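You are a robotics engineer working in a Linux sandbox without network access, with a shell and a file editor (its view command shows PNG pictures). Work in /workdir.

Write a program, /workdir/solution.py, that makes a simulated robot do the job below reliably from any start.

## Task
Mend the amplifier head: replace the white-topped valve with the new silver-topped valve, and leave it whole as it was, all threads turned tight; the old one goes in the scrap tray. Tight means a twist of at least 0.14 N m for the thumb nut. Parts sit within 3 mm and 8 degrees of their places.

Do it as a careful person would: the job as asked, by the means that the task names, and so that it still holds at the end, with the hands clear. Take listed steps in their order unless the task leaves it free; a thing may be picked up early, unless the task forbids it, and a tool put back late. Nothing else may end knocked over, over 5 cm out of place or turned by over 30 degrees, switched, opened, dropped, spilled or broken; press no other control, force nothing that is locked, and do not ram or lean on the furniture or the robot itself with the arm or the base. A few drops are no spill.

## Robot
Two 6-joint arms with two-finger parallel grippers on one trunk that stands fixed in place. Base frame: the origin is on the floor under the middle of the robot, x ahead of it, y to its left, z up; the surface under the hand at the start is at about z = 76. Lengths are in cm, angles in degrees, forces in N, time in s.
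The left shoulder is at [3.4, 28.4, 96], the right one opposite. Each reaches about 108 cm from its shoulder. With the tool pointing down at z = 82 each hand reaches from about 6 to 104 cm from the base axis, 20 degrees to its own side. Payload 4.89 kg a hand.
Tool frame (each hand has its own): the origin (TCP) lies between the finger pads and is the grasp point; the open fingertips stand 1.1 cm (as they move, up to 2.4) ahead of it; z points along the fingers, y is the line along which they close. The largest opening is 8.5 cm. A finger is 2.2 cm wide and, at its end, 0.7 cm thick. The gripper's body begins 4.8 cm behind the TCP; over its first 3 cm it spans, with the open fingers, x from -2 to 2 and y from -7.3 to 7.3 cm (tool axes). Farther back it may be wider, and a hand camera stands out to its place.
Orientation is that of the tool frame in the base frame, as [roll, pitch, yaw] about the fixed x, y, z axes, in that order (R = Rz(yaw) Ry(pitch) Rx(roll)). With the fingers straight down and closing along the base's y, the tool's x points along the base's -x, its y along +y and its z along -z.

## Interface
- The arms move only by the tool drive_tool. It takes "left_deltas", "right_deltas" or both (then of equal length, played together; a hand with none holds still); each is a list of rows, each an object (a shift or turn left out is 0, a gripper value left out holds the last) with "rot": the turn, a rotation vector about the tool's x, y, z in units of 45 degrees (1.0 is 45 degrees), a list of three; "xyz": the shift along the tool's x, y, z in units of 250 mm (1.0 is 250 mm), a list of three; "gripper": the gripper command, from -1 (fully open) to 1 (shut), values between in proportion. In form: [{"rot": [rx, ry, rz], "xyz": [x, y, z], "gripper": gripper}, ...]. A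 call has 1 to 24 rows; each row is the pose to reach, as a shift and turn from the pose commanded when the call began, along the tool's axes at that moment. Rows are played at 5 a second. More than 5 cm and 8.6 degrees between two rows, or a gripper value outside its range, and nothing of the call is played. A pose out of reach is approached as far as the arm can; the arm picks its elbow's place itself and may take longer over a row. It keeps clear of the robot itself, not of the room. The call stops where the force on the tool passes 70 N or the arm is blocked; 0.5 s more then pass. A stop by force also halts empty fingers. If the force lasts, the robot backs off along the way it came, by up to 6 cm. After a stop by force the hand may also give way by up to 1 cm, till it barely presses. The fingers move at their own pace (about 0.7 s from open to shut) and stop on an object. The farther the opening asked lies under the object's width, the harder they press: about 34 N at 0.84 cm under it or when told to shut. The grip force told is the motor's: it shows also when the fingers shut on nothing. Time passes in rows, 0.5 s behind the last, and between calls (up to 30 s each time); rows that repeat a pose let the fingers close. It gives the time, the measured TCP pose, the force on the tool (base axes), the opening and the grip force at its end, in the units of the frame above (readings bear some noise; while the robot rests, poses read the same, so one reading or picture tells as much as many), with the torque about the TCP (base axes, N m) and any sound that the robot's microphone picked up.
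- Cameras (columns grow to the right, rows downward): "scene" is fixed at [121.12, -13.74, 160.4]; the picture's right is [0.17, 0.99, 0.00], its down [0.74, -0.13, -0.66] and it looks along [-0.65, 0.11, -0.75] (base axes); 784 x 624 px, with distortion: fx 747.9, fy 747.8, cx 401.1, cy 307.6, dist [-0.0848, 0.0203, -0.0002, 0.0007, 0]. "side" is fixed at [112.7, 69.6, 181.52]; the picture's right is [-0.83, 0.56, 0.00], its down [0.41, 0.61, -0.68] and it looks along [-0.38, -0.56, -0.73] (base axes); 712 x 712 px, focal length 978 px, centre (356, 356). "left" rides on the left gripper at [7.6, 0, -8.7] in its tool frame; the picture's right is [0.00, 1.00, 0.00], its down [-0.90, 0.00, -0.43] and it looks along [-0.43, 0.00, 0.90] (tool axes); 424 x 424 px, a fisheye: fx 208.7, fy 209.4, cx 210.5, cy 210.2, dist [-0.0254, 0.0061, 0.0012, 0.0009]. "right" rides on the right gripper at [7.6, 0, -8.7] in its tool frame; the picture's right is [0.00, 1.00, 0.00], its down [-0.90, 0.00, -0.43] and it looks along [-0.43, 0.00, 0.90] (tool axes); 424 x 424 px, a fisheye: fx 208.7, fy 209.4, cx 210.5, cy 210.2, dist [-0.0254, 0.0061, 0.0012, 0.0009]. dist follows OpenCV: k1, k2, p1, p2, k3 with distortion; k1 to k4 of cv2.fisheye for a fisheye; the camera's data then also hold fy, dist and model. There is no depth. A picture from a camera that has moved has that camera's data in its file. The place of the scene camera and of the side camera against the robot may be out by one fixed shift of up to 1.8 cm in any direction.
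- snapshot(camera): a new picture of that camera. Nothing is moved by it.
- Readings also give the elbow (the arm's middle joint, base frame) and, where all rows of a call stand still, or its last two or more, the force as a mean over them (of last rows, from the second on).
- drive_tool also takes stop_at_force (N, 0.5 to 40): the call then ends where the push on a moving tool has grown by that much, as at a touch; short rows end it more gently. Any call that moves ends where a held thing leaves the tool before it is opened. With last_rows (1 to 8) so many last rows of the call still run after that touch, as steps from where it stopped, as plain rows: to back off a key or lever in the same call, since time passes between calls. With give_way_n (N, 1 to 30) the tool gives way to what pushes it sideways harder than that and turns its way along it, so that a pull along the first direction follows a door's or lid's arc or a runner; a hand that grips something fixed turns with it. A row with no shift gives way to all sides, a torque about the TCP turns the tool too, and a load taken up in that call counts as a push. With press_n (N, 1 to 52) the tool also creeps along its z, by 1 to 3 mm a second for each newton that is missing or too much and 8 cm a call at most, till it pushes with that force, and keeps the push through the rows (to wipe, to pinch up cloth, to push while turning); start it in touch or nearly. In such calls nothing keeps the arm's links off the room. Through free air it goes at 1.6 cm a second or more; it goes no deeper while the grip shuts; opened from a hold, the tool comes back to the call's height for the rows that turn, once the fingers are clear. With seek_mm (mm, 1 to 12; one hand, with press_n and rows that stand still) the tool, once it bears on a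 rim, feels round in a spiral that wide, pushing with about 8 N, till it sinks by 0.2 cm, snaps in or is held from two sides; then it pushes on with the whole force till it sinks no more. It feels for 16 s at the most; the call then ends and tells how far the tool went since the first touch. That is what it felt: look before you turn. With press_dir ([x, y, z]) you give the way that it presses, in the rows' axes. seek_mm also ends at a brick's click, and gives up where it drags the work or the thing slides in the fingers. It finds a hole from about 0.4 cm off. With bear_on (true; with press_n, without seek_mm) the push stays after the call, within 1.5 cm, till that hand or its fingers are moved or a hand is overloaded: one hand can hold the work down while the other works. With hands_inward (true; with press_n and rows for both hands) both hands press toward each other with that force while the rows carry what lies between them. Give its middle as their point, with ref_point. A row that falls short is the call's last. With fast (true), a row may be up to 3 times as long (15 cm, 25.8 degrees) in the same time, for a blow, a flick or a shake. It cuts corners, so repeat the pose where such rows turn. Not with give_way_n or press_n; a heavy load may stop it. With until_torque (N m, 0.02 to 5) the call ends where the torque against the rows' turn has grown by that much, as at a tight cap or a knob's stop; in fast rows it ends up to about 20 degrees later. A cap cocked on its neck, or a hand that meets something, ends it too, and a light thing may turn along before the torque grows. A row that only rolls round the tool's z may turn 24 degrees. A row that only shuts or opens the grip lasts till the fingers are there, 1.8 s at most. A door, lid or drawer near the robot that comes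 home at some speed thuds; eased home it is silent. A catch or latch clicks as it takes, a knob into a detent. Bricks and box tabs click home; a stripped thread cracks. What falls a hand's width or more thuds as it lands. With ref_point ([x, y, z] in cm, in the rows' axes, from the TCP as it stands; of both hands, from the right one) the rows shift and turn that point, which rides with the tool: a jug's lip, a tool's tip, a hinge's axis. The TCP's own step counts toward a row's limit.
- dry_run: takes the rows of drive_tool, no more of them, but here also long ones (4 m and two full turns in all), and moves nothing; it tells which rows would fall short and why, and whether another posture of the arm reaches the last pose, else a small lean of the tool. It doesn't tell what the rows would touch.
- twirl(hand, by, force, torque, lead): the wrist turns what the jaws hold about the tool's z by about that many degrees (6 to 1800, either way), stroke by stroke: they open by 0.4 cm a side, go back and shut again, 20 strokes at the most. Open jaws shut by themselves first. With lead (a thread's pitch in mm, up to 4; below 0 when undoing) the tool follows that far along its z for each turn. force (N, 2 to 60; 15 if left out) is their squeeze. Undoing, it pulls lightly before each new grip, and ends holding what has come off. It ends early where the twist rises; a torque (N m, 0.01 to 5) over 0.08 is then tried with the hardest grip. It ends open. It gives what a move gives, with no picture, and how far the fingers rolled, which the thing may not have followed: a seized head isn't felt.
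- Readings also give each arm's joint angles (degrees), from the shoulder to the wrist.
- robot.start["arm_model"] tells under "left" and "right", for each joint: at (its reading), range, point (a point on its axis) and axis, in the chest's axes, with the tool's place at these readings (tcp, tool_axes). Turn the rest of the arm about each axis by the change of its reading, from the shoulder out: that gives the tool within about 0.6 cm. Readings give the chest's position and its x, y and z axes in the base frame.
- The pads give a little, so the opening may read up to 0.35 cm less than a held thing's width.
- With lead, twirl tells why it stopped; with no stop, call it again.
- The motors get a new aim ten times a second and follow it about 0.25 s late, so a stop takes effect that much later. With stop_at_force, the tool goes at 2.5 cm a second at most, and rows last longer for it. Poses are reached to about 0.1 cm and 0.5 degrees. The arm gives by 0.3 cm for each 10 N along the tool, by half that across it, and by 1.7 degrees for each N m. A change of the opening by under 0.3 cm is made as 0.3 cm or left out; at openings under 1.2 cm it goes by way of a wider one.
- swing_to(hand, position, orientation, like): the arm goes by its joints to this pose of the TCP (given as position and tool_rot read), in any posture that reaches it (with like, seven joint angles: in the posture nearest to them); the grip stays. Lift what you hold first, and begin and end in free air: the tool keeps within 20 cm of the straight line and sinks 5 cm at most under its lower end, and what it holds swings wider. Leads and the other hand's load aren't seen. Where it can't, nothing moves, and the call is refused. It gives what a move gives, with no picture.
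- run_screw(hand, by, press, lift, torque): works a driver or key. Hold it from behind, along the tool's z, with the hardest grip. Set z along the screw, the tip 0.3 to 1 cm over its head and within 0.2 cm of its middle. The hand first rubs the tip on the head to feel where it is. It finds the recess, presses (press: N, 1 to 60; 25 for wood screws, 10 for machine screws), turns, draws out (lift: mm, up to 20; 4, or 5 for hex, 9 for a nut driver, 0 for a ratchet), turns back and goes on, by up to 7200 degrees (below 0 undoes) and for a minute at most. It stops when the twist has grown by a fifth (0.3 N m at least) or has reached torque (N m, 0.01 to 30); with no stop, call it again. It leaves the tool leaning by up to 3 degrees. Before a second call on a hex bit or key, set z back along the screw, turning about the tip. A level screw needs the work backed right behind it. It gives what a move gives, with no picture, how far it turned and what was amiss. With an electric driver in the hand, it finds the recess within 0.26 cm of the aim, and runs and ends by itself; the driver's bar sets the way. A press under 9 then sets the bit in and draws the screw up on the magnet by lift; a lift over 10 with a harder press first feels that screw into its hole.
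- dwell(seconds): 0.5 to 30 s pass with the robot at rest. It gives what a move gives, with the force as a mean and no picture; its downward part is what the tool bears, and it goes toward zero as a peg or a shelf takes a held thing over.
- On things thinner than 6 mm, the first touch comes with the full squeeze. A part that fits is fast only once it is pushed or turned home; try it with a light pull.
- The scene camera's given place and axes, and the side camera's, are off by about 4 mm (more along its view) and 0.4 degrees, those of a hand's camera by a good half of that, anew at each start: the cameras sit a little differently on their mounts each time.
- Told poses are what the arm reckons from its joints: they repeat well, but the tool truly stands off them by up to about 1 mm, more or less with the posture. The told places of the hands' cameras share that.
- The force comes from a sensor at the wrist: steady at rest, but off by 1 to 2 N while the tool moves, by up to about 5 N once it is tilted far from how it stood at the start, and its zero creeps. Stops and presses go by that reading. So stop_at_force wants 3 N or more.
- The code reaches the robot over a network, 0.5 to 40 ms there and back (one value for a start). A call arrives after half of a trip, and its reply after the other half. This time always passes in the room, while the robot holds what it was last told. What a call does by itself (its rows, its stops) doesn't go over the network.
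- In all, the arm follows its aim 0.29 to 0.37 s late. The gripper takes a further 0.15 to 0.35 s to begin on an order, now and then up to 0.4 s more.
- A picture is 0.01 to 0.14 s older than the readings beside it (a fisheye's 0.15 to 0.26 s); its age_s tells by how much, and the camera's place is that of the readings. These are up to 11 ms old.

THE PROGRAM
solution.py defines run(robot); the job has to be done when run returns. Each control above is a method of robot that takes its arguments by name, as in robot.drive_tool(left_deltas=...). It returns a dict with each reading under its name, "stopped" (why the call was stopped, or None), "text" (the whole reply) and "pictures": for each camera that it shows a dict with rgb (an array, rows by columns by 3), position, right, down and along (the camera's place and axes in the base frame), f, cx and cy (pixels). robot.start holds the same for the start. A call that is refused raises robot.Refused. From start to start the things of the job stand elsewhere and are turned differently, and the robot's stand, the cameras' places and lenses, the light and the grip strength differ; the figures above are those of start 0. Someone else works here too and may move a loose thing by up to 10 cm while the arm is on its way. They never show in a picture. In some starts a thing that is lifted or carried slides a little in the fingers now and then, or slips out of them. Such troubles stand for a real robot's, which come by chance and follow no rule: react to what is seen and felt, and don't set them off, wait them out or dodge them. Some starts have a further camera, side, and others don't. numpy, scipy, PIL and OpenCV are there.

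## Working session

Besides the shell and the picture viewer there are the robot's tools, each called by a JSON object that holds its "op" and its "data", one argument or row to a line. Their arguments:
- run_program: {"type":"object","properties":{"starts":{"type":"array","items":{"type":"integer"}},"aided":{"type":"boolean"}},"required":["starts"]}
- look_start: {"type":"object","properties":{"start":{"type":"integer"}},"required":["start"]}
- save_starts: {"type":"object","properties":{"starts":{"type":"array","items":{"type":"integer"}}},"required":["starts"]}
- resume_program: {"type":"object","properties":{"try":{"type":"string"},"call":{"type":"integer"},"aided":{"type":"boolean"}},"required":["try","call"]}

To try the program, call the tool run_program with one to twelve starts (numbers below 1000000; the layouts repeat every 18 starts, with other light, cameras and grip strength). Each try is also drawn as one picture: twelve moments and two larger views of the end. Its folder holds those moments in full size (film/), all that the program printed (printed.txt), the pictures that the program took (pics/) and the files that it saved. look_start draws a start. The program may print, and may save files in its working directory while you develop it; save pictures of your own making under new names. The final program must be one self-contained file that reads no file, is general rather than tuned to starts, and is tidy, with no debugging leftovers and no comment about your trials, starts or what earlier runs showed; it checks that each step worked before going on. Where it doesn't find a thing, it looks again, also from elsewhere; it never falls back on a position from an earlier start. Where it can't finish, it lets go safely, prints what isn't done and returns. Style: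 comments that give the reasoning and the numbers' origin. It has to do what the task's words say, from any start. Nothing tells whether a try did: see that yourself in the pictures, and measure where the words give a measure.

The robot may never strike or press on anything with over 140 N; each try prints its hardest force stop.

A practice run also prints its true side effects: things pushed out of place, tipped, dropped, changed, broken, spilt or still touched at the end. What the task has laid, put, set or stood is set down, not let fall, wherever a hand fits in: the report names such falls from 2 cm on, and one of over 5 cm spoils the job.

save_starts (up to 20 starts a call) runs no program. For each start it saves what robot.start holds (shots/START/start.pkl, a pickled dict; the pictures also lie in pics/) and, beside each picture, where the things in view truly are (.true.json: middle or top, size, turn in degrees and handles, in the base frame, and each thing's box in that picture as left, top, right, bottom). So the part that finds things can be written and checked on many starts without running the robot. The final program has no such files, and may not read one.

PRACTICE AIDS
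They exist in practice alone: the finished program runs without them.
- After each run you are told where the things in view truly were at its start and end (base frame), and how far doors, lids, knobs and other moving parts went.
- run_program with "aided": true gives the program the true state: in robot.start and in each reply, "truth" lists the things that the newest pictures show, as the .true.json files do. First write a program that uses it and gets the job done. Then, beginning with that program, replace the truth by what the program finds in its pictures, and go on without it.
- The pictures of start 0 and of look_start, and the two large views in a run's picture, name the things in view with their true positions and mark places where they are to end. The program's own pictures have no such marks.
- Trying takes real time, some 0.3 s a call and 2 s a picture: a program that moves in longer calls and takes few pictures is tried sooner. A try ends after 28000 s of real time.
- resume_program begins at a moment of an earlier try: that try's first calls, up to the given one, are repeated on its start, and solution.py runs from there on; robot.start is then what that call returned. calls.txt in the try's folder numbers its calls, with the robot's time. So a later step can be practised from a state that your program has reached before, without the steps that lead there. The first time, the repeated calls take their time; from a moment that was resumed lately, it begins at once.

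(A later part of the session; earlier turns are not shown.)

```bash
cd /workdir; sed -n 860,1300p solution.py
```

```text
# For each loose thing, the ways of resting that can be told apart.
SILVERED = {LYING_VALVE: Sign(is_grey, 0.45), STANDING_VALVE: Sign(is_grey, 0.55)}
BRASS = {NUT: Sign(is_brass, 0.6), NUT_ON_RIM: Sign(is_brass, 0.6)}
SIGNS = {'new valve': SILVERED, 'kept valve': SILVERED, 'right nut': BRASS, 'left nut': BRASS,
         'old valve': {LYING_VALVE: Sign(is_grey_or_white, 0.45), STANDING_VALVE: Sign(is_white, 0.55)},
         'cage': {CAGE: Sign(is_grey, 0.5), CAGE_ON_SIDE: Sign(is_grey, 0.28),
                  CAGE_ON_END: Sign(is_grey, 0.35), CAGE_ON_BACK: Sign(is_grey, 0.35)},
         'tray': {TRAY: Sign(is_yellow, 0.5)},
         'holder': {HOLDER: Sign(is_pale, 0.5)}}
LOOKS_LIKE = {NUT_UPSIDE_DOWN: NUT}
BOXES = 'tray', 'holder'                  # low, and coloured like nothing else
SHELVES = 'chassis', 'right transformer', 'left transformer', 'cage'      # a thing may come to lie on these


class Scene:
    """The things on the bench, and the looking that finds them."""

    def __init__(self, robot):
        self.hands = self.right, self.left = Hand(robot, 'right'), Hand(robot, 'left')
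        self.things = {}          # by name, all whose place is known
        self.last_seen = {}       # how the others last were, which tells where to look first
        self.bench = Patch([65.0, 0.0, TABLE], 60, 0.5)
        self.bare = None          # the bench's cells that are free of clutter
        self.beyond_edge = []     # the floor, which is as dull as the grey things
        self.at_first = [], []    # the views from before anything was moved, and what was in their way

    @property
    def amp(self):
        return self.things['chassis']

    def others(self, name, above=TABLE):
        """All but the named thing that stand higher than a level."""
        return [thing for other, thing in self.things.items() if other != name and thing.top > above + 0.15]

    def screens(self, name, floor):
        """The things that may hide the named one or be taken for it."""
        things = [thing for thing in self.others(name, floor + 0.5) if thing.shape not in (TRAY, HOLDER)]
        return things + self.beyond_edge

    def floor_under(self, place):
        shelves = [self.things[name] for name in SHELVES if name in self.things]
        return max([TABLE] + [shelf.top for shelf in shelves if shelf.distance(at_height(place, shelf.top)) < 0.3])

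    def room(self, name):
        """For each cell of the bench, how far it is from everything but the named thing."""
        taken = self.bench.cover([part for thing in self.others(name) for part in thing.parts()]) > 0
        return ndimage.distance_transform_edt(self.bare & ~taken) * self.bench.cell

    def nearer_hand(self, place):
        return min(self.hands, key=lambda hand: gap(hand.base, place))

    def use(self, hand):
        """Get the other hand out of this one's way."""
        for other in self.hands:
            if other is not hand and gap(other.pose.place, other.rest.place) > 1:
                other.travel(other.rest)
        return hand

    def look_at(self, place, yaw=0.0, height=TABLE + 26, hand=None):
        """A view from over a place. It also keeps the places of tray and holder up to date."""
        hand = self.use(hand or self.nearer_hand(place))
        pose = Pose(at_height(place + 1.5 * heading(yaw), height))
        arm = hand.wrist(pose)[0]
        hand.travel(hand.drawn_in(replace(pose, yaw=arm + np.clip(wrap(yaw - arm), -150, 150))))
        view = hand.look()
        for name in BOXES if self.things else ():
            box, known = next(iter(self.spot(name, view, TABLE, most=2)), None), self.things.get(name)
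            if box and view.sees(box.points).all():
                # A view from the side places it less well; that counts only if it shows a move.
                if not known or box.score > known.score - 0.05 or gap(box.place, known.place) > 2:
                    self.things[name] = box
        return view

    def spot(self, name, view, floor, most=6, strictness=1.0):
        """What in a view may be the named thing, resting at a height; for each shape the likeliest first."""
        hidden = self.screens(name, floor)
        return [guess for shape, sign in SIGNS[name].items()
                for guess in search(view, shape, sign.colour, hidden, at_height(view.position, floor), most)
                if guess.score > strictness * sign.least]

    def away_from_amp(self, place):
        """The yaw that puts the camera on the side of a place where the amp hides least."""
        x, y, _ = (place - self.amp.place) @ turn('z', self.amp.yaw)
        return self.amp.yaw + bearing([np.clip(x, -13, 13) - x, -y])

    # ---- at the start

    def survey(self):
        """Find the amp by its red deck and its nuts, learn each camera's error and map the bench."""
        nuts, views = self.find_nuts(), []
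        for hand in self.hands:
            views += self.calibrate(hand, nuts)
            nuts = hand.studs
        seats = [self.cage_seat(hand) for hand in self.hands]
        seat = replace(seats[0], place=(seats[0].place + seats[1].place) / 2, yaw=(seats[0].yaw + seats[1].yaw) / 2)
        self.things = {'chassis': Thing(CHASSIS, at_height(seat.place, TABLE), seat.yaw), 'cage': seat}
        for hand in self.hands:
            self.things[f'{hand.name} transformer'] = Thing(
                TRANSFORMERS[hand.name], seat.point([hand.side * 10.15, -1.3, 0]), seat.yaw)
            self.things[f'{hand.name} stud'] = Thing(STUD, at_height(hand.stud, DECK_TOP), seat.yaw)
            self.things[f'{hand.name} nut'] = Thing(NUT, hand.stud)
        for hand in self.hands[::-1]:
            for x, y, yaw in ((8, -12, -150), (26, 0, 0)):
                views.append(self.look_at(self.amp.point([x * hand.side, y, 0]), yaw * hand.side, hand=hand))
        self.map_bench(views)
        self.at_first = views, self.screens(None, TABLE)
        # The search for these begins beside the amp, at the places that were just looked over.
        self.last_seen = {'new valve': Thing(LYING_VALVE, self.amp.point([26, 0, 0])),
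                          'tray': Thing(TRAY, self.amp.point([-26, 0, 0]))}

    def map_bench(self, views):
        """Each view votes on the cells that it sees steeply, the more so the steeper."""
        votes = 0.0
        for view in views:
            weight = (1.2 - view.slope(self.bench.points)).clip(0)
            votes += evidence(view, self.bench, is_bench, self.things.values()) * weight
        self.bare = ndimage.binary_closing(votes > 0)
        edge = np.percentile((self.bench.points[self.bare] - self.amp.place) @ heading(self.amp.yaw + 90), 99) + 0.7
        self.beyond_edge = [replace(self.amp, shape=Shape([block(140.0, 50.0, 0.0, 0.0, y=edge + 25.0)]))]

    def find_nuts(self):
        for place in ((70, -8), (70, 20), (55, -30)):
            deck = find_deck(self.look_at(at_height(place, TABLE), height=TABLE + 32))
            for yaw, height in () if deck is None else ((0, 8), (-70, 6), (70, 6), (0, 12)):
                if nuts := find_nut_pair(self.look_at(deck, yaw, NUT_TOP + height, self.right), deck):
                    return nuts
        raise Trouble('the amplifier is not to be found')

    def calibrate(self, hand, nuts):
        """Look at the nuts from just over the hand's own, as the arm's error changes with its posture."""
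        over = Pose(nuts[self.hands.index(hand)] + UP * 3.4)
        views = [self.look_at(np.mean(nuts, axis=0), height=NUT_TOP + 8, hand=hand)]
        for turns in ((-135, -45, 45, 135), (90, 0, -90)):
            for turned in turns:
                hand.travel(hand.drawn_in(replace(over, yaw=hand.wrist(over)[0] + turned)), height=over.place[2])
                views.append(hand.look())
            if solved := solve_mount(views, nuts):
                hand.mount, hand.studs = solved
                return [view.mounted(hand.mount) for view in views]
        raise Trouble('the thumb nuts are not seen well enough')

    @staticmethod
    def cage_seat(hand):
        right, left = hand.studs
        return Thing(CAGE, at_height((right + left) / 2, DECK_TOP), bearing(left - right), seated=True)

    # ---- loose things

    def find(self, name):
        """Look for a loose thing where it last was, then all round the amp.

        At last a poorer fit will do where it was, as it may be leaning on something.
        """
        last = self.things.pop(name, None) or self.last_seen[name]
        ring = [self.amp.point([x, y, 0]) for x, y in ((0, 11), (0, -9), (20, 8), (-20, 8), (20, -12), (-20, -12),
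                                                      (38, 0), (-36, 0), (0, -24))]
        places = [last.place] + sorted(ring, key=lambda place: gap(place, last.place))
        for place, strictness in [(place, 1.0) for place in places] + [(last.place, 0.7)]:
            view = self.look_at(place, self.away_from_amp(place))
            floors = {TABLE} | {self.things[shelf].top for shelf in SHELVES if shelf in self.things}
            guesses = [guess for floor in floors for guess in self.spot(name, view, floor, strictness=strictness)
                       if abs(self.floor_under(guess.place) - floor) < 0.1
                       and (strictness == 1 or gap(guess.place, place) < 10)]
            guesses.sort(key=lambda guess: guess.score / SIGNS[name][guess.shape].least - gap(guess.place, place) / 40)
            while guesses:
                guess = guesses.pop()
                if thing := self.confirm(name, guess, strictness):
                    # Of the yaws that look alike, the one nearest to the last is the likeliest.
                    turned = wrap(thing.yaw - last.yaw, thing.shape.period or 360)
                    self.things[name] = replace(thing, yaw=last.yaw + turned)
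                    return self.things[name]
                guesses = [other for other in guesses if gap(other.place, guess.place) > 3]
        raise Stuck(f'the {name} is not to be found')

    def confirm(self, name, guess, strictness):
        """Look from two sides: only the right shape at the right height fits both views in one place."""
        signs, yaw = SIGNS[name], self.away_from_amp(guess.place)
        views = [self.look_at(guess.place, yaw + turned, max(TRAVEL_HEIGHT, guess.top + 11)) for turned in (-45, 45)]
        fits = [self.sight(name, views, Thing(shape, guess.place)) for shape in signs]
        fits = [thing for thing in fits if thing.score > strictness * signs[thing.shape].least]
        return max(fits, key=lambda thing: thing.score, default=None)

    def sight(self, name, views, guess):
        """The named thing as the views show it near a guess; with no score if it only looks like it."""
        thing = fit(views, guess, SIGNS[name][guess.shape].colour, self.screens(name, guess.place[2]), 6.0)
        if thing.shape is LYING_VALVE:
            thing = top_end_first(views, thing)
        if STANDING_VALVE in SIGNS[name]:
            if (np.mean([whiteness(view, thing) for view in views]) > WHITE) != (name == 'old valve'):
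                return replace(thing, score=0.0)
        if thing.shape in BRASS and thing.place[2] < TABLE + 0.5 and self.is_false_nut(thing):
            return replace(thing, score=0.0)
        return thing

    def is_false_nut(self, nut):
        """Whether a nut on the bench is the holder's hole, or some brassy odd that lay there all along.

        Such a one fitted at least three quarters as well in the first views; bare wood about half at most.
        """
        if 'holder' in self.things and self.things['holder'].distance(nut.place + UP) == 0:
            return True
        views, hidden = self.at_first
        views = sorted((view for view in views if view.sees(nut.points).all()), key=lambda view: view.slope(nut.place))
        return any(fit([view], Thing(shape, nut.place), is_brass, hidden, 1.5).score > 0.7 * nut.score
                   for view in views[:3] for shape in BRASS)


# ------------------------------------------------------------------ taking things from here to there

LEANS = 0, 8, -8, 16, -16, 24, -24        # upright if it can be; a lean adds to the reach
# Just behind the amp, too little lean is out of reach and too much meets the cage.
FINE_LEANS = [sign * lean for lean in (2, 4, 6, 10, 12, 20) for sign in (1, -1)]
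CLUTTER = 3.0                             # the height of the tools and odds on the bench
SLANT = 45.0                              # half of the quarter turn that rights a thing


class Handling(Scene):
    """A goal is a function that gives, for a hold, the poses that would put its thing where it is wanted."""

    def __init__(self, robot):
        super().__init__(robot)
        self.misses = 0           # grips that have failed in a row

    # ---- planning

    def leeway(self, hold, pose, spare=0.3):
        """How clear of other things the open hand comes to a pose, up to 1 cm; -1 if it can't work there."""
        hand = hold.hand
        if not (hand.reaches(pose, spare) and hand.reaches(pose.back(2), spare)):
            return -1.0
        floor = hold.load(pose)[:, 2].min()
        centres, radii = hand.balls(pose, hold.opening)
        if (centres[:, 2] - radii).min() < floor + 0.1 or not hand.reaches(self.lifted(hold, pose), spare):
            return -1.0
        approach = np.arange(0, 7, 2)[:, None, None] * pose.axes[:, 2]
        return min(1.0, clearance(centres - approach, radii, self.others(hold.name, floor)).min())

    def off_clutter(self, hand, pose, opening, room):
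        """Whether a hand, on its way in to a pose, keeps over or beside all that is on the bench."""
        centres, radii = hand.balls(pose, opening)
        centres, radii = np.vstack([centres - back * pose.axes[:, 2] for back in (0, 1.5, 3)]), np.tile(radii, 3)
        return ((centres[:, 2] - radii > TABLE + CLUTTER) | (room[self.bench.index(centres)] > radii)).all()

    def lifted(self, hold, pose):
        """The pose at the least height to which hand and load can come down and still be clear."""
        centres, radii = hold.hand.balls(pose, hold.width)
        load = hold.load(pose)
        slide = hold.sag + min(1.5, np.ptp(load, axis=0).max() / 5)      # how far it may sink in the fingers
        load = np.vstack([load, load - UP * slide])
        centres, radii = np.vstack([centres, load]), np.r_[radii, np.zeros(len(load))]
        # From over the highest thing down to just over the clutter.
        rises = np.arange(STUD_TOP + 1.0, TABLE + CLUTTER + 0.5, -0.5) - (centres[:, 2] - radii).min()
        if hold.thing.shape is LYING_VALVE:          # it may also swing about the pads till it hangs
            pads = pose.back(PAD - fingertip(hold.width)).place
            hanging = pads - UP * (np.linalg.norm(hold.load(pose) - pads, axis=1).max() - BASE_RADIUS)
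            centres, radii = np.vstack([centres, hanging]), np.r_[radii, BASE_RADIUS]
        clear = clearance(centres + rises[:, None, None] * UP, radii, self.others(hold.name)) > 0.9
        return pose.shifted(UP * rises[max(np.cumprod(clear).sum() - 1, 0)])

    def route(self, hold, start, goal, spare=0.0):
        """The poses from over start to over goal, straight or round the amp, whichever keeps the load lower."""
        hand, across = hold.hand, heading(self.amp.yaw + 90)
        best, least = None, np.inf
        for aside, toll in ((None, 0.0), (-8.5, 2.0), (8.5, 2.5)):
            corners = [pose.shifted(across * (aside - (foot_of(hold.load(pose)) - self.amp.place) @ across))
                       for pose in (start, goal) if aside is not None]
            stops = [start, *corners, goal]
            way = [start] + [pose for a, b in zip(stops, stops[1:]) for pose in hand.line(a, b, 1.5)]
            # Rise a step early and sink a step late, as the arm cuts corners; then smooth it to ramps.
            heights = ndimage.maximum_filter1d([self.lifted(hold, pose).place[2] for pose in way], 3)
            heights = (heights - 1.5 * np.abs(np.subtract.outer(range(len(way)), range(len(way))))).max(axis=1)
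            way = [pose.at(height) for pose, height in zip(way, heights)]
            if heights.max() + toll < least and all(hand.reaches(pose, spare) for pose in way):
                best, least = way, heights.max() + toll
        return best

    def holds(self, name, thing, leans, turns=None, spare=0.3):
        """The holds that can be had on a thing: by lean, then by hand, then the roomiest and least twisted.

        A shape's later grips are second choices.
        """
        turns = turns or range(0, 360, min(thing.shape.period or 45, 180))
        for lean, hand in itertools.product(leans, sorted(self.hands, key=lambda hand: gap(hand.base, thing.place))):
            rated = []
            for (rank, (x, z, width)), turned in itertools.product(enumerate(thing.shape.grips), turns):
                facing = thing if thing.shape.period else replace(thing, yaw=thing.yaw + turned)
                pads = Pose(facing.point([x, 0, z]), thing.yaw + turned, lean)
                pose = hand.unwound(pads.back(fingertip(width) - PAD))
                hold = Hold(hand, name, facing, pose, width)
                if (leeway := self.leeway(hold, pose, spare)) > spare / 2:
                    rated.append((0.2 * rank - leeway, abs(hand.wrist(pose)[3]), hold))
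            yield from (hold for *_, hold in sorted(rated, key=lambda entry: entry[:2]))

    def plan(self, holds, goal):
        """The first of the holds that leads to the goal, with the pose there; None if none does."""
        for hold in holds:
            ways = (way + [pose] for pose in goal(hold) if (way := self.route(hold, hold.pose, pose, 0.3)))
            for way in itertools.islice(ways, 4):
                if self.use(hold.hand).can_carry(hold.pose, way):
                    return hold, way[-1]
        return None

    def roomiest(self, hold, poses):
        """Those of the poses that the hand can work at, the roomiest and least turned first."""
        rated = sorted(((self.leeway(hold, pose), pose) for pose in poses),
                       key=lambda pair: (-pair[0], abs(pair[1].yaw - hold.pose.yaw)))
        return [pose for leeway, pose in rated if leeway > 0.15]

    def in_place_of(self, hold, target):
        """The poses that make the held thing lie like a target: the same way round, unless it is round."""
        if hold.thing.shape is not target.shape:
            return []
        if target.shape.period:
            turns = [target.yaw - hold.thing.yaw]
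        else:
            turns = target.yaw - hold.pose.yaw + np.arange(0, 360, 45)
        return self.roomiest(hold, [hold.onto(target.place, turned) for turned in turns])

    def on_bench(self, near, tipped=0.0, suits=lambda thing: True, cramped=False):
        """The goal of a free spot near a place; between the amp and the bench's edge only if room is short."""
        margin, forward, within = (1.0, 14.0, 40.0) if cramped else (2.0, 4.0, 20.0)

        def goal(hold):
            room = self.room(hold.name)
            spots = self.bench.points[::3, ::3][room[::3, ::3] > margin + 1.0]
            spots = spots[(spots - self.amp.place) @ heading(self.amp.yaw + 90) < forward]
            # A thing that is stood up has to stay in reach of an upright hand.
            spots = [spot for spot in spots if gap(spot, near) < within
                     and not (tipped and hold.hand.overreach(Pose(at_height(spot, TRAVEL_HEIGHT))) > 0)]
            for spot in sorted(spots, key=lambda spot: gap(spot, near)):
                for turned in sorted(range(-180, 180, 30), key=abs):
                    pose = hold.onto(spot, turned, tipped)
                    if (room[self.bench.index(hold.load(pose))].min() > margin
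                            and self.leeway(hold, pose, 1.0) >= margin / 2 - 0.1
                            and self.off_clutter(hold.hand, pose, hold.opening, room) and suits(hold.at(pose).thing)):
                        yield pose
        return goal

    # ---- doing

    def sighted(self, hold):
        """The hold, set right by a last look from just short of its thing, which may have been moved."""
        thing = hold.thing
        sign = SIGNS[hold.name][LOOKS_LIKE.get(thing.shape, thing.shape)]
        seen = fit([hold.hand.look()], thing, sign.colour, self.screens(hold.name, thing.place[2]), 1.5)
        twist = wrap(seen.yaw - thing.yaw, min(thing.shape.period, 180)) if thing.shape.period else 0.0
        if seen.score > 0.85 * sign.least and gap(seen.place, thing.place) < 1.2 and abs(twist) < 15:
            place = seen.place + turn('z', twist) @ (hold.pose.place - thing.place)
            return hold.at(Pose(place, hold.pose.yaw + twist, hold.pose.lean))
        # From some sides a nut only mirrors the amp. After two misses it is enough that it was just found anew.
        if sign.colour is is_brass and self.misses > 1:
            return hold
        raise Lost(f'the {hold.name} is not where it was')

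    def take(self, hold):
        """Grip a thing. Returns the hold that was really had."""
        hand, seated = self.use(hold.hand), hold.thing.seated
        self.misses += 1
        # Leaning back, the camera would see a loose thing too much from its side.
        hover = replace(hold.pose, lean=hold.pose.lean if seated else max(hold.pose.lean, 0.0)).back(6)
        while clearance(*hand.balls(hover, WIDE_OPEN), self.others(hold.name)) < 0.5:
            hover = hover.back(1)
        hand.travel(hand.drawn_in(hover))
        if not seated:
            hold = self.sighted(hold)
        hand.move(hand.drawn_in(hold.pose.back(5)), hold.opening)
        hand.open(hold.opening)
        hand.true_up()
        try:
            # A touch in the last half centimetre only means that it lies on a tray's floor or the like.
            if hand.feel(hold.pose, force=6.0, step=0.4) and np.linalg.norm(hand.place - hold.pose.place) > 0.5:
                raise Lost('the fingers met something on their way down')
            hand.grasp(hold.width)
        except Lost:
            hand.release(hold.opening)
            raise
        self.misses = 0
        return hold

    def carry(self, hold, goal):
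        """Take the held thing to just over a goal, no higher than needed: if it slips, it then falls least."""
        hand = hold.hand
        self.things.pop(hold.name, None)
        way = self.route(hold, hand.pose, goal)
        if way is None:
            raise Lost(f'there is no way to carry the {hold.name} by this grip')
        rise = way[0].place[2] - hand.pose.place[2]
        try:
            hand.move(hand.pose.toward(way[0], 1.5 / max(rise, 1.5)), step=0.4)       # slowly out of its seat
            hand.move(way[0])
            hand.glide(way[1:])
        finally:
            self.last_seen[hold.name] = hold.at(hand.pose).thing

    def set_down(self, hold, pose, choosy=True):
        """Lower the held thing till it rests, at about a pose, and let go."""
        hand = hold.hand
        hand.feel(pose.at(min(hand.pose.place[2], pose.place[2] + 3.5)), force=6.0, step=0.5)
        if not hand.feel(pose.shifted(-UP * 3.0), force=3.5):     # it may have been gripped lower than was meant
            raise Trouble(f'there is nothing to set the {hold.name} on')
        early = hand.place[2] - pose.place[2]
        if choosy and early > 1.8:                   # the spot is taken, or the thing has swung in the fingers
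            self.bare &= self.bench.cover([hold.load(pose)]) == 0
            return self.set_aside(replace(hold, sag=early))
        hand.release(hold.opening)
        if pose.lean == hold.pose.lean:              # one that was tipped has to be looked at anew
            self.things[hold.name] = hold.at(pose).thing

    def shift(self, hold, pose):
        self.carry(hold, pose)
        self.set_down(hold, pose)

    def set_aside(self, hold):
        """Put a thing that will not go in back on the bench, for a new grip."""
        goals = (self.on_bench(hold.thing.place, cramped=cramped) for cramped in (False, True))
        pose = next((pose for goal in goals for pose in goal(hold) if self.route(hold, hold.hand.pose, pose)), None)
        if pose is None:
            raise Trouble(f'there is no room for the {hold.name}')
        self.carry(hold, pose)
        self.set_down(hold, pose, choosy=False)

    def forget(self, name):
        """A thing is not where it was thought to be: free the hand, and look for it when it is next wanted."""
        if name in self.things:
            self.last_seen[name] = self.things.pop(name)
        for hand in self.hands:
            hand.let_go()

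    def bring(self, name, goal, put, leans=LEANS, prepare=lambda: None):
        """Take a thing to a goal, where put(hold, pose) does the rest. Begin anew whenever it is lost."""
        self.misses = 0
        for _ in range(24):
            try:
                if name not in self.things:
                    self.find(name)
                prepare()
                if self.misses > 1 and self.nudge(name):
                    continue
                if self.misses > 4:
```

```bash
cd /workdir; sed -n 1300,1730p solution.py
```

```text
                if self.misses > 4:
                    raise Stuck(f'the {name} is not to be gripped')
                if move := self.plan(self.holds(name, self.things[name], leans), goal):
                    hold = self.take(move[0])
                    self.carry(hold, move[1])
                    return put(hold, move[1])
                if not self.rearrange(name, goal, leans):
                    raise Stuck(f'the {name} lies where the fingers do not fit')
            except Again as trouble:
                if isinstance(trouble, Lost):
                    self.forget(name)
        raise Stuck(f'the {name} could not be put in its place')

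    def rearrange(self, name, goal, leans):
        """No hold leads to the goal: right the thing, or lay it where the next hold can be had."""
        thing, room = self.things[name], self.room(name)
        heads = thing.shape.heads
        finer = None if thing.shape.period else range(0, 360, 15)        # a round thing may be taken from any side

        def handy(laid):
            holds = self.holds(name, laid, [SLANT] if heads else leans, heads, spare=1.5)
            return any(self.off_clutter(hold.hand, hold.pose, hold.opening, room) and (heads or goal(hold))
                       for hold in holds)

        for cramped in (False, True):
            righted = self.on_bench(thing.place, tipped=-2 * SLANT, cramped=cramped)
            handier = self.on_bench(thing.place, suits=handy, cramped=cramped)
            move = (heads and self.plan(self.holds(name, thing, [SLANT], heads), righted)
                    or self.plan(self.holds(name, thing, (*LEANS, SLANT, *FINE_LEANS), finer), handier))
            if move:
                self.shift(self.take(move[0]), move[1])
                return True
        return self.slide_holder_from(name) or self.lift_cage_from(name) or self.nudge(name)

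    def lift_cage_from(self, name):
        """If a thing has rolled up to the cage where that waits on the bench, put the cage farther off."""
        thing, cage = self.things[name], self.things.get('cage')
        if name == 'cage' or cage is None or cage.seated or cage.distance(thing.points).min() > 4.0:
            return False
        farther = self.on_bench(cage.place, suits=lambda moved: moved.distance(thing.points).min() > 7.0, cramped=True)
        self.bring('cage', farther, self.set_down)
        self.forget(name)
        return True

    def slide_holder_from(self, name):
        """If no finger fits between a thing and the holder, slide the holder a little away."""
        thing, holder = self.things[name], self.things.get('holder')
        if holder is None or holder.distance(thing.points).min() > 2.0:
            return False
        aside = heading(thing.yaw + 90)
        shift = 2.0 * aside * np.sign((holder.place - thing.place) @ aside)
        holds = [hold for hold in self.holds('holder', holder, [0])
                 if self.leeway(hold, hold.pose.shifted(shift)) > 0.15]
        if not holds:
            return False
        hold = self.take(holds[0])
        hold.hand.feel(hold.pose.shifted(shift), force=8.0)
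        self.things['holder'] = hold.at(hold.hand.pose).thing
        hold.hand.release(hold.opening)
        self.forget(name)
        return True

    def nudge(self, name):
        """Push a thing that cannot be gripped as it lies out into the open, where it comes to rest flat."""
        thing, room, others = self.things[name], self.room(name), self.others(name)
        hand = self.use(self.nearer_hand(thing.place))
        arm = hand.wrist(Pose(thing.place))[0]
        size = np.ptp(thing.points, axis=0)
        pushes = []
        ways = map(heading, thing.yaw + np.arange(0, 360, 45))
        for way, share, lean in itertools.product(ways, (0.45, 0.7), (0, 20, -20)):
            behind = thing.place + way * ((thing.points - thing.place) @ way).min() + UP * share * size[2]
            yaw = arm + wrap(bearing(way) + 90 - arm, 180)               # a finger's flat side ahead
            touch, push = Pose(behind, yaw, lean).back(fingertip(0)), (1.0 + 0.6 * size.max()) * way
            start, end = touch.shifted(-3.0 * way), touch.shifted(push)
            if all(hand.reaches(pose) and clearance(*hand.balls(pose, 0.0), others) > 0.3
                   for pose in hand.line(start, end, 1.0)):
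                space = room[self.bench.index(thing.points + push)].clip(0, 5)
                merit = space.min() + space.mean() - share - abs(lean) / 40
                pushes.append((self.off_clutter(hand, start, 0.0, room), merit, start, end))
        if thing.seated or not pushes:
            return False
        *_, start, end = max(pushes, key=lambda rated: rated[:2])
        hand.travel(start.at(max(TRAVEL_HEIGHT, thing.top + 5.0)), 0.0)
        if not hand.feel(start, step=0.5):
            hand.feel(end, force=6.0, step=0.5)
            hand.move(hand.pose.toward(start, 0.2))
        self.misses = 0
        self.forget(name)
        return True


# ------------------------------------------------------------------------------------------ job

NUT_GRIP = 2.55           # the TCP over a gripped nut's foot
LEAD_IN = 0.57            # a loose nut sinks so far onto its stud before the thread takes it
ON_TIPS = 0.7             # the cage's lid meets the studs' tips about 1.3 cm over its seat
TIGHT = 0.22              # N m; half as much again as the task's 0.14
HOME = 29.0               # N; the task's firmest push fits take 30
LAYING_LEAN = 60.0        # the most that the hand can lean and stay clear of the bench


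class Job(Handling):

    def __init__(self, robot):
        super().__init__(robot)
        self.nut_height = {}      # by hand: how the tight nut and the seated cage felt at first
        self.cage_height = {}
        self.socket_end = None    # the end of the amp (-1 or 1) whose valve is to be swapped
        self.strays = set()       # the nuts that have slipped and are to be gathered once the cage is off
        self.reopened = False
        self.to_do = [('find the amplifier', self.survey),
                      ('find the new valve', partial(self.find, 'new valve')),
                      *self.undoing(self.left, self.right),
                      ('take the cage off', self.cage_off),
                      ('put the old valve in the scrap tray', self.old_valve_out),
                      ('push the new valve home', partial(self.valve_in, 'new valve')),
                      *self.closing(self.left, self.right)]

    def undoing(self, *hands):
        return [(f'undo the {hand.name} nut', partial(self.nut_off, hand)) for hand in hands]

    def closing(self, *hands):
        return [('put the cage on', self.cage_on),
                *((f'tighten the {hand.name} nut', partial(self.nut_on, hand)) for hand in hands)]

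    def feel_height(self, hand, z, opening, yaw=0.0):
        """Rest the fingertips, one each side of the hand's stud, on what is near height z; returns the TCP's height."""
        pose = hand.unwound(Pose(at_height(hand.stud, z + fingertip(opening)), yaw))
        self.use(hand).travel(pose.shifted(UP * 2.0), opening, height=self.low_road(hand, pose))
        hand.open(opening)
        if not hand.feel(pose.shifted(-UP * 0.8), step=0.15):
            return -np.inf
        hand.press(4)
        return hand.place[2]

    @staticmethod
    def low_road(hand, pose):
        """The height for the way to a pose: no need to go up if the hand is over it already."""
        return TRAVEL_HEIGHT if gap(hand.pose.place, pose.place) > 1 else pose.place[2] + 2.0

    # ---- the nuts

    def find(self, name):
        """A nut that is found over a stud has fallen onto it: feel how far."""
        thing = super().find(name)
        for hand in self.nut_height:
            if thing.shape is NUT and gap(thing.place, hand.stud) < 0.7:
                high = self.feel_height(hand, NUT_TOP + LEAD_IN, 1.3) - self.nut_height[hand]
                if high > -np.inf:
                    thing = self.things[name] = Thing(NUT, hand.stud + UP * high, seated=True)
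        return thing

    def spin(self, hand, strokes, way):
        """Run a loose nut along its thread in long light strokes; way is 1 to undo and -1 to do up.

        The light grip slips before it could strain the thread. It ends early where the nut resists.
        """
        arm = hand.wrist(hand.pose)[0]
        for _ in range(strokes):
            start = Pose(at_height(hand.stud, hand.pose.place[2]), arm - 150 * way)
            hand.open(3.2)
            hand.move(replace(start, yaw=hand.pose.yaw))
            hand.follow(hand.line(hand.pose, start, 1.0, roll_step=22))
            hand.play([start] * 2, 2 * NUT_RADIUS - 0.3)
            end = replace(start, yaw=arm + 150 * way).shifted(UP * way * THREAD_PITCH_MM / 10 * 300 / 360)
            stopped = hand.follow(hand.line(start, end, 1.0, roll_step=22), until_torque=0.08)
            if stopped and 'left the tool' not in stopped:       # so light a grip can pass for none
                break

    def grip_nut_at(self, hand, foot):
        """Bring the open fingers round the nut on the hand's stud, whose foot is at this height."""
        pose = Pose(at_height(hand.stud, foot + NUT_GRIP), hand.pose.yaw)
        hand.open(3.6)
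        hand.move(pose.shifted(UP * 0.5))
        hand.true_up()
        hand.move(pose)

    def nut_off(self, hand):
        self.nut_height[hand] = self.feel_height(hand, NUT_TOP, 1.3)
        if self.nut_height[hand] == -np.inf:
            raise Trouble(f'the {hand.name} nut is not felt where it was seen')
        hand.move(hand.pose.shifted(UP * 1.0))
        self.grip_nut_at(hand, CAGE_TOP)
        hand.twirl(-120)
        self.spin(hand, 6, 1)             # five turns of the six that it takes; twirl feels the end
        self.take_nut_off(hand)

    def take_nut_off(self, hand):
        """Undo the nut between the fingers and lay it on its shelf."""
        if not any('come off' in hand.twirl(-900)[0] for _ in range(4)):
            raise Trouble(f'the {hand.name} nut does not come off')
        name = f'{hand.name} nut'
        hold = Hold(hand, name, Thing(NUT, hand.place - UP * NUT_GRIP), replace(hand.pose, lean=0.0), 2 * NUT_RADIUS)
        try:
            hand.grasp(hold.width)
            if not (move := self.plan([hold], self.onto_shelf)):
                raise Trouble(f'there is no way to put the {name} down')
            self.shift(*move)
        except Lost:
            self.forget(name)
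            self.gather(name)

    def onto_shelf(self, hold):
        """A nut waits on the transformer beside its stud, as that is the shortest way."""
        transformer = self.things[hold.name.replace('nut', 'transformer')]
        return self.in_place_of(hold, Thing(NUT, at_height(transformer.place, transformer.top), self.amp.yaw))

    def gather(self, name):
        """Bring a nut that has slipped to its shelf. If it is not to be had, it may lie in the cage or close by it."""
        self.strays.discard(name)
        try:
            self.bring(name, self.onto_shelf, self.set_down, [0])
        except Stuck:
            self.strays.add(name)

    def nut_on(self, hand):
        name, on_tip = f'{hand.name} nut', Thing(NUT, at_height(hand.stud, STUD_TOP))
        try:
            self.bring(name, lambda hold: self.in_place_of(hold, on_tip) if hold.hand is hand else [],
                       self.screw_down, [0])
        except Stuck:
            if self.reopened or name in self.strays:
                raise
            self.reopened = True
            self.strays.add(name)
            # The left nut goes on first, so it has to come off again if the right one has strayed.
            other, done_up = (self.left, [self.left]) if hand is self.right else (self.right, [])
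            self.to_do[1:] = [*self.undoing(*done_up), ('take the cage off again', self.park_cage),
                              *self.closing(other, hand)]

    def screw_down(self, hold, on_tip):
        hand = hold.hand
        hand.true_up()
        hand.feel(on_tip.shifted(-UP * 1.2), step=0.15)
        hand.seek(on_tip.place[2] - LEAD_IN + 0.2, 6, 4)
        if hand.place[2] < on_tip.place[2] - LEAD_IN - 0.4:      # it has dropped right down to the cage
            self.set_aside(replace(hold, thing=replace(hold.thing, shape=NUT_UPSIDE_DOWN)))
            raise Again('the nut is upside down, and the thread does not take it')
        self.grip_nut_at(hand, STUD_TOP - LEAD_IN)
        hand.twirl(280, torque=TIGHT)
        if hand.width < hold.width:
            raise Lost('the nut has not stayed on its stud')
        self.spin(hand, 5, -1)
        # It is tight when a fresh stroke meets the torque at once, and straight when it is as low as it was.
        tries = (hand.twirl(900, torque=TIGHT) for _ in range(6))
        tight = any('torque' in why and rolled < 30 for why, rolled in tries)
        hand.open(3.6)
        hand.move(hand.pose.shifted(UP * 2.5))
        high = self.feel_height(hand, NUT_TOP, 1.3) - self.nut_height[hand]
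        hand.move(hand.pose.shifted(UP * 1.0))
        if high == -np.inf:
            raise Lost('the nut has not stayed on its stud')
        if not tight or high > 0.15:
            self.grip_nut_at(hand, CAGE_TOP + high)
            self.take_nut_off(hand)
            raise Again('the nut did not run down its thread')
        self.things[hold.name] = Thing(NUT, hand.stud)

    # ---- the cage

    def feel_cage(self, hand):
        return self.feel_height(hand, CAGE_TOP, 3.0, self.amp.yaw)

    def cage_off(self):
        for hand in self.hands:
            self.cage_height[hand] = self.feel_cage(hand)
        self.things['old valve'], self.things['kept valve'] = (self.socket(self.right, end) for end in (-1, 1))
        self.park_cage()

    def park_cage(self):
        behind = self.amp.point([0, -11, 0])
        roomy = self.plan(self.holds('cage', self.things['cage'], LEANS), self.on_bench(behind))
        self.bring('cage', self.on_bench(behind, cramped=not roomy), self.set_down)
        for name in sorted(self.strays):
            self.gather(name)

    def cage_on(self):
        self.bring('cage', lambda hold: self.in_place_of(hold, self.cage_seat(hold.hand)), self.seat_cage,
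                   prepare=self.keep_valves_home)

    def seat_cage(self, hold, seat):
        hand = hold.hand
        if not hand.feel(seat.shifted(UP * 3.0), step=0.5):
            hand.true_up()
            hand.feel(seat.shifted(-UP * 2.0), step=0.15)
            hand.seek(seat.place[2] + ON_TIPS, 10, 5)
        if hand.place[2] > seat.place[2] + ON_TIPS:
            self.set_aside(hold)
            raise Again('the cage does not go down over the valves and the studs')
        hand.release(hold.opening)
        self.things['cage'] = self.cage_seat(hand)
        if not any(all([self.cage_is_down(other) for other in self.hands]) for _ in range(3)):
            raise Lost('the cage does not sit down')
        if self.valve_popped():
            raise Lost('a valve has come loose under the cage')

    def cage_is_down(self, hand):
        """Whether the cage is down at this hand's stud. If it rides on the stud's shoulder, rub it about."""
        high = self.feel_cage(hand) - self.cage_height[hand]
        if 0.1 < high < ON_TIPS:
            star = [hand.pose.shifted(0.3 * heading(155 * k)) for k in range(7) for _ in range(3)]
            hand.press(5, star + [hand.pose] * 3)
        return abs(high) <= 0.1

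    # ---- the swap

    def socket(self, hand, end):
        """A valve seated at one end of the amp, as a hand reckons it."""
        seat = self.cage_seat(hand)
        foot = at_height(seat.point([end * SOCKET_OFFSET, 0, 0]), VALVE_TOP - VALVE_LENGTH)
        return replace(seat, shape=STANDING_VALVE, place=foot)

    def feel_valve(self, hand, valve):
        """Whether the shut fingertips come to rest on a valve's top where it should be."""
        top = Pose(at_height(valve.place, VALVE_TOP + fingertip(0)))
        self.use(hand).travel(top.shifted(UP * 2.5), 0.0)
        return hand.feel(top.shifted(-UP * 0.6))

    def find_socket_end(self):
        """The end of the amp with the white top, or with the empty socket if a knock has thrown that valve out."""
        hand = self.nearer_hand(self.amp.place)
        for yaw in (0, 30, -30):
            view = self.look_at(self.amp.place, yaw, TRAVEL_HEIGHT)
            white = {end: whiteness(view, self.socket(hand, end)) for end in (-1, 1)}
            if max(white.values()) > max(WHITE, 2 * min(white.values())):
                return max(white, key=white.get)
        for end in (-1, 1):
            if not self.feel_valve(hand, self.socket(hand, end)):
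                return end
        raise Trouble('neither valve shows a white top')

    def old_valve_out(self):
        self.socket_end = self.find_socket_end()
        hand = self.nearer_hand(self.find('tray').place)
        self.things['old valve'] = self.socket(hand, self.socket_end)
        self.things['kept valve'] = self.socket(hand, -self.socket_end)
        # Taken with the hand leaning back, it lies nearly flat once the hand leans forward.
        self.bring('old valve', self.into_tray, self.lay_in_tray, sorted(LEANS))

    def into_tray(self, hold):
        tipped = LAYING_LEAN - hold.pose.lean if hold.thing.shape is STANDING_VALVE else 0.0
        spot = at_height(self.things['tray'].place, TRAY_FLOOR)
        return self.roomiest(hold, [hold.onto(spot, turned, tipped) for turned in range(0, 360, 15)])

    def lay_in_tray(self, hold, pose):
        tray = self.things['tray']
        seen = follow_tray(hold.hand.look(), tray)
        if seen.score > 15.0 and gap(seen.place, tray.place) > 1.5:     # moved; under the hand, 40 cm2 or more show
            self.things['tray'] = seen
            pose = next(iter(self.into_tray(hold)), pose)
            self.carry(hold, pose)
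        self.set_down(hold, pose)
        self.things.pop('old valve', None)
        view = self.look_at(self.things['tray'].place)
        if filled_area(view, self.things['tray']) < 8.0:     # a valve covers 20 cm2, but its glass mirrors the tray
            raise Lost('the old valve is not in the tray')

    def socket_of(self, name, hand):
        return self.socket(hand, self.socket_end if name == 'new valve' else -self.socket_end)

    def valve_in(self, name):
        self.bring(name, lambda hold: self.in_place_of(hold, self.socket_of(name, hold.hand)), self.push_home)

    def push_home(self, hold, seat):
        hand = hold.hand
        hand.move(seat.shifted(UP * 3.0))
        hand.true_up()
        snaps = hand.heard.count('snap')
        hand.feel(seat.shifted(-UP * 0.8), step=0.15)
        # On the socket's rim its pins hold it 1 cm too high; it may sit up to half of that off in the fingers.
        for on_rim in (0.75, 0.5):
            hand.seek(seat.place[2] + on_rim, 10, 5)
            hand.press(HOME, [hand.pose] * 10)
            if hand.heard.count('snap') > snaps:
                break
        else:
            self.set_aside(hold)
            raise Again('the valve does not snap in')
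        hand.move(hand.pose.shifted(UP * 0.05))
        hand.release(hold.opening)
        self.things[hold.name] = self.socket_of(hold.name, hand)

    def valve_popped(self):
        """A valve pops as it leaves its seat, and snaps as it goes home."""
        return sum(hand.heard.count('pop') - hand.heard.count('snap') for hand in self.hands) > 0

    def keep_valves_home(self):
        """A knock has loosened a valve, but which? Press on each with the shut fingertips."""
        if not self.valve_popped():
            return
        if self.things['cage'].place[2] > TABLE + 1.0:
            self.park_cage()
        hand = self.nearer_hand(self.amp.place)
        for name in ('new valve', 'kept valve'):
            if self.feel_valve(hand, self.socket_of(name, hand)):
                hand.press(HOME, [hand.pose] * 10)
                hand.move(hand.pose.shifted(UP * 2.5))
            else:
                self.forget(name)
                self.valve_in(name)
        self.right.heard = self.left.heard = ''

    # ---- at the end

    def stand_back(self):
        """Clear the hands. One that cannot set its load down stays where it is rather than drop it."""
        for hand in self.hands:
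            with contextlib.suppress(Trouble, hand.robot.Refused):
                hand.let_go()
                hand.travel(hand.rest)


def run(robot):
    job = Job(robot)
    try:
        while job.to_do:
            job.to_do[0][1]()
            del job.to_do[0]
        print('Done: the new valve is home, the old one is in the tray, and both nuts are tight.')
    except (Trouble, robot.Refused) as trouble:
        print(f'Stopped because {trouble}. Not done: {"; ".join(words for words, _ in job.to_do)}.')
    job.stand_back()
```

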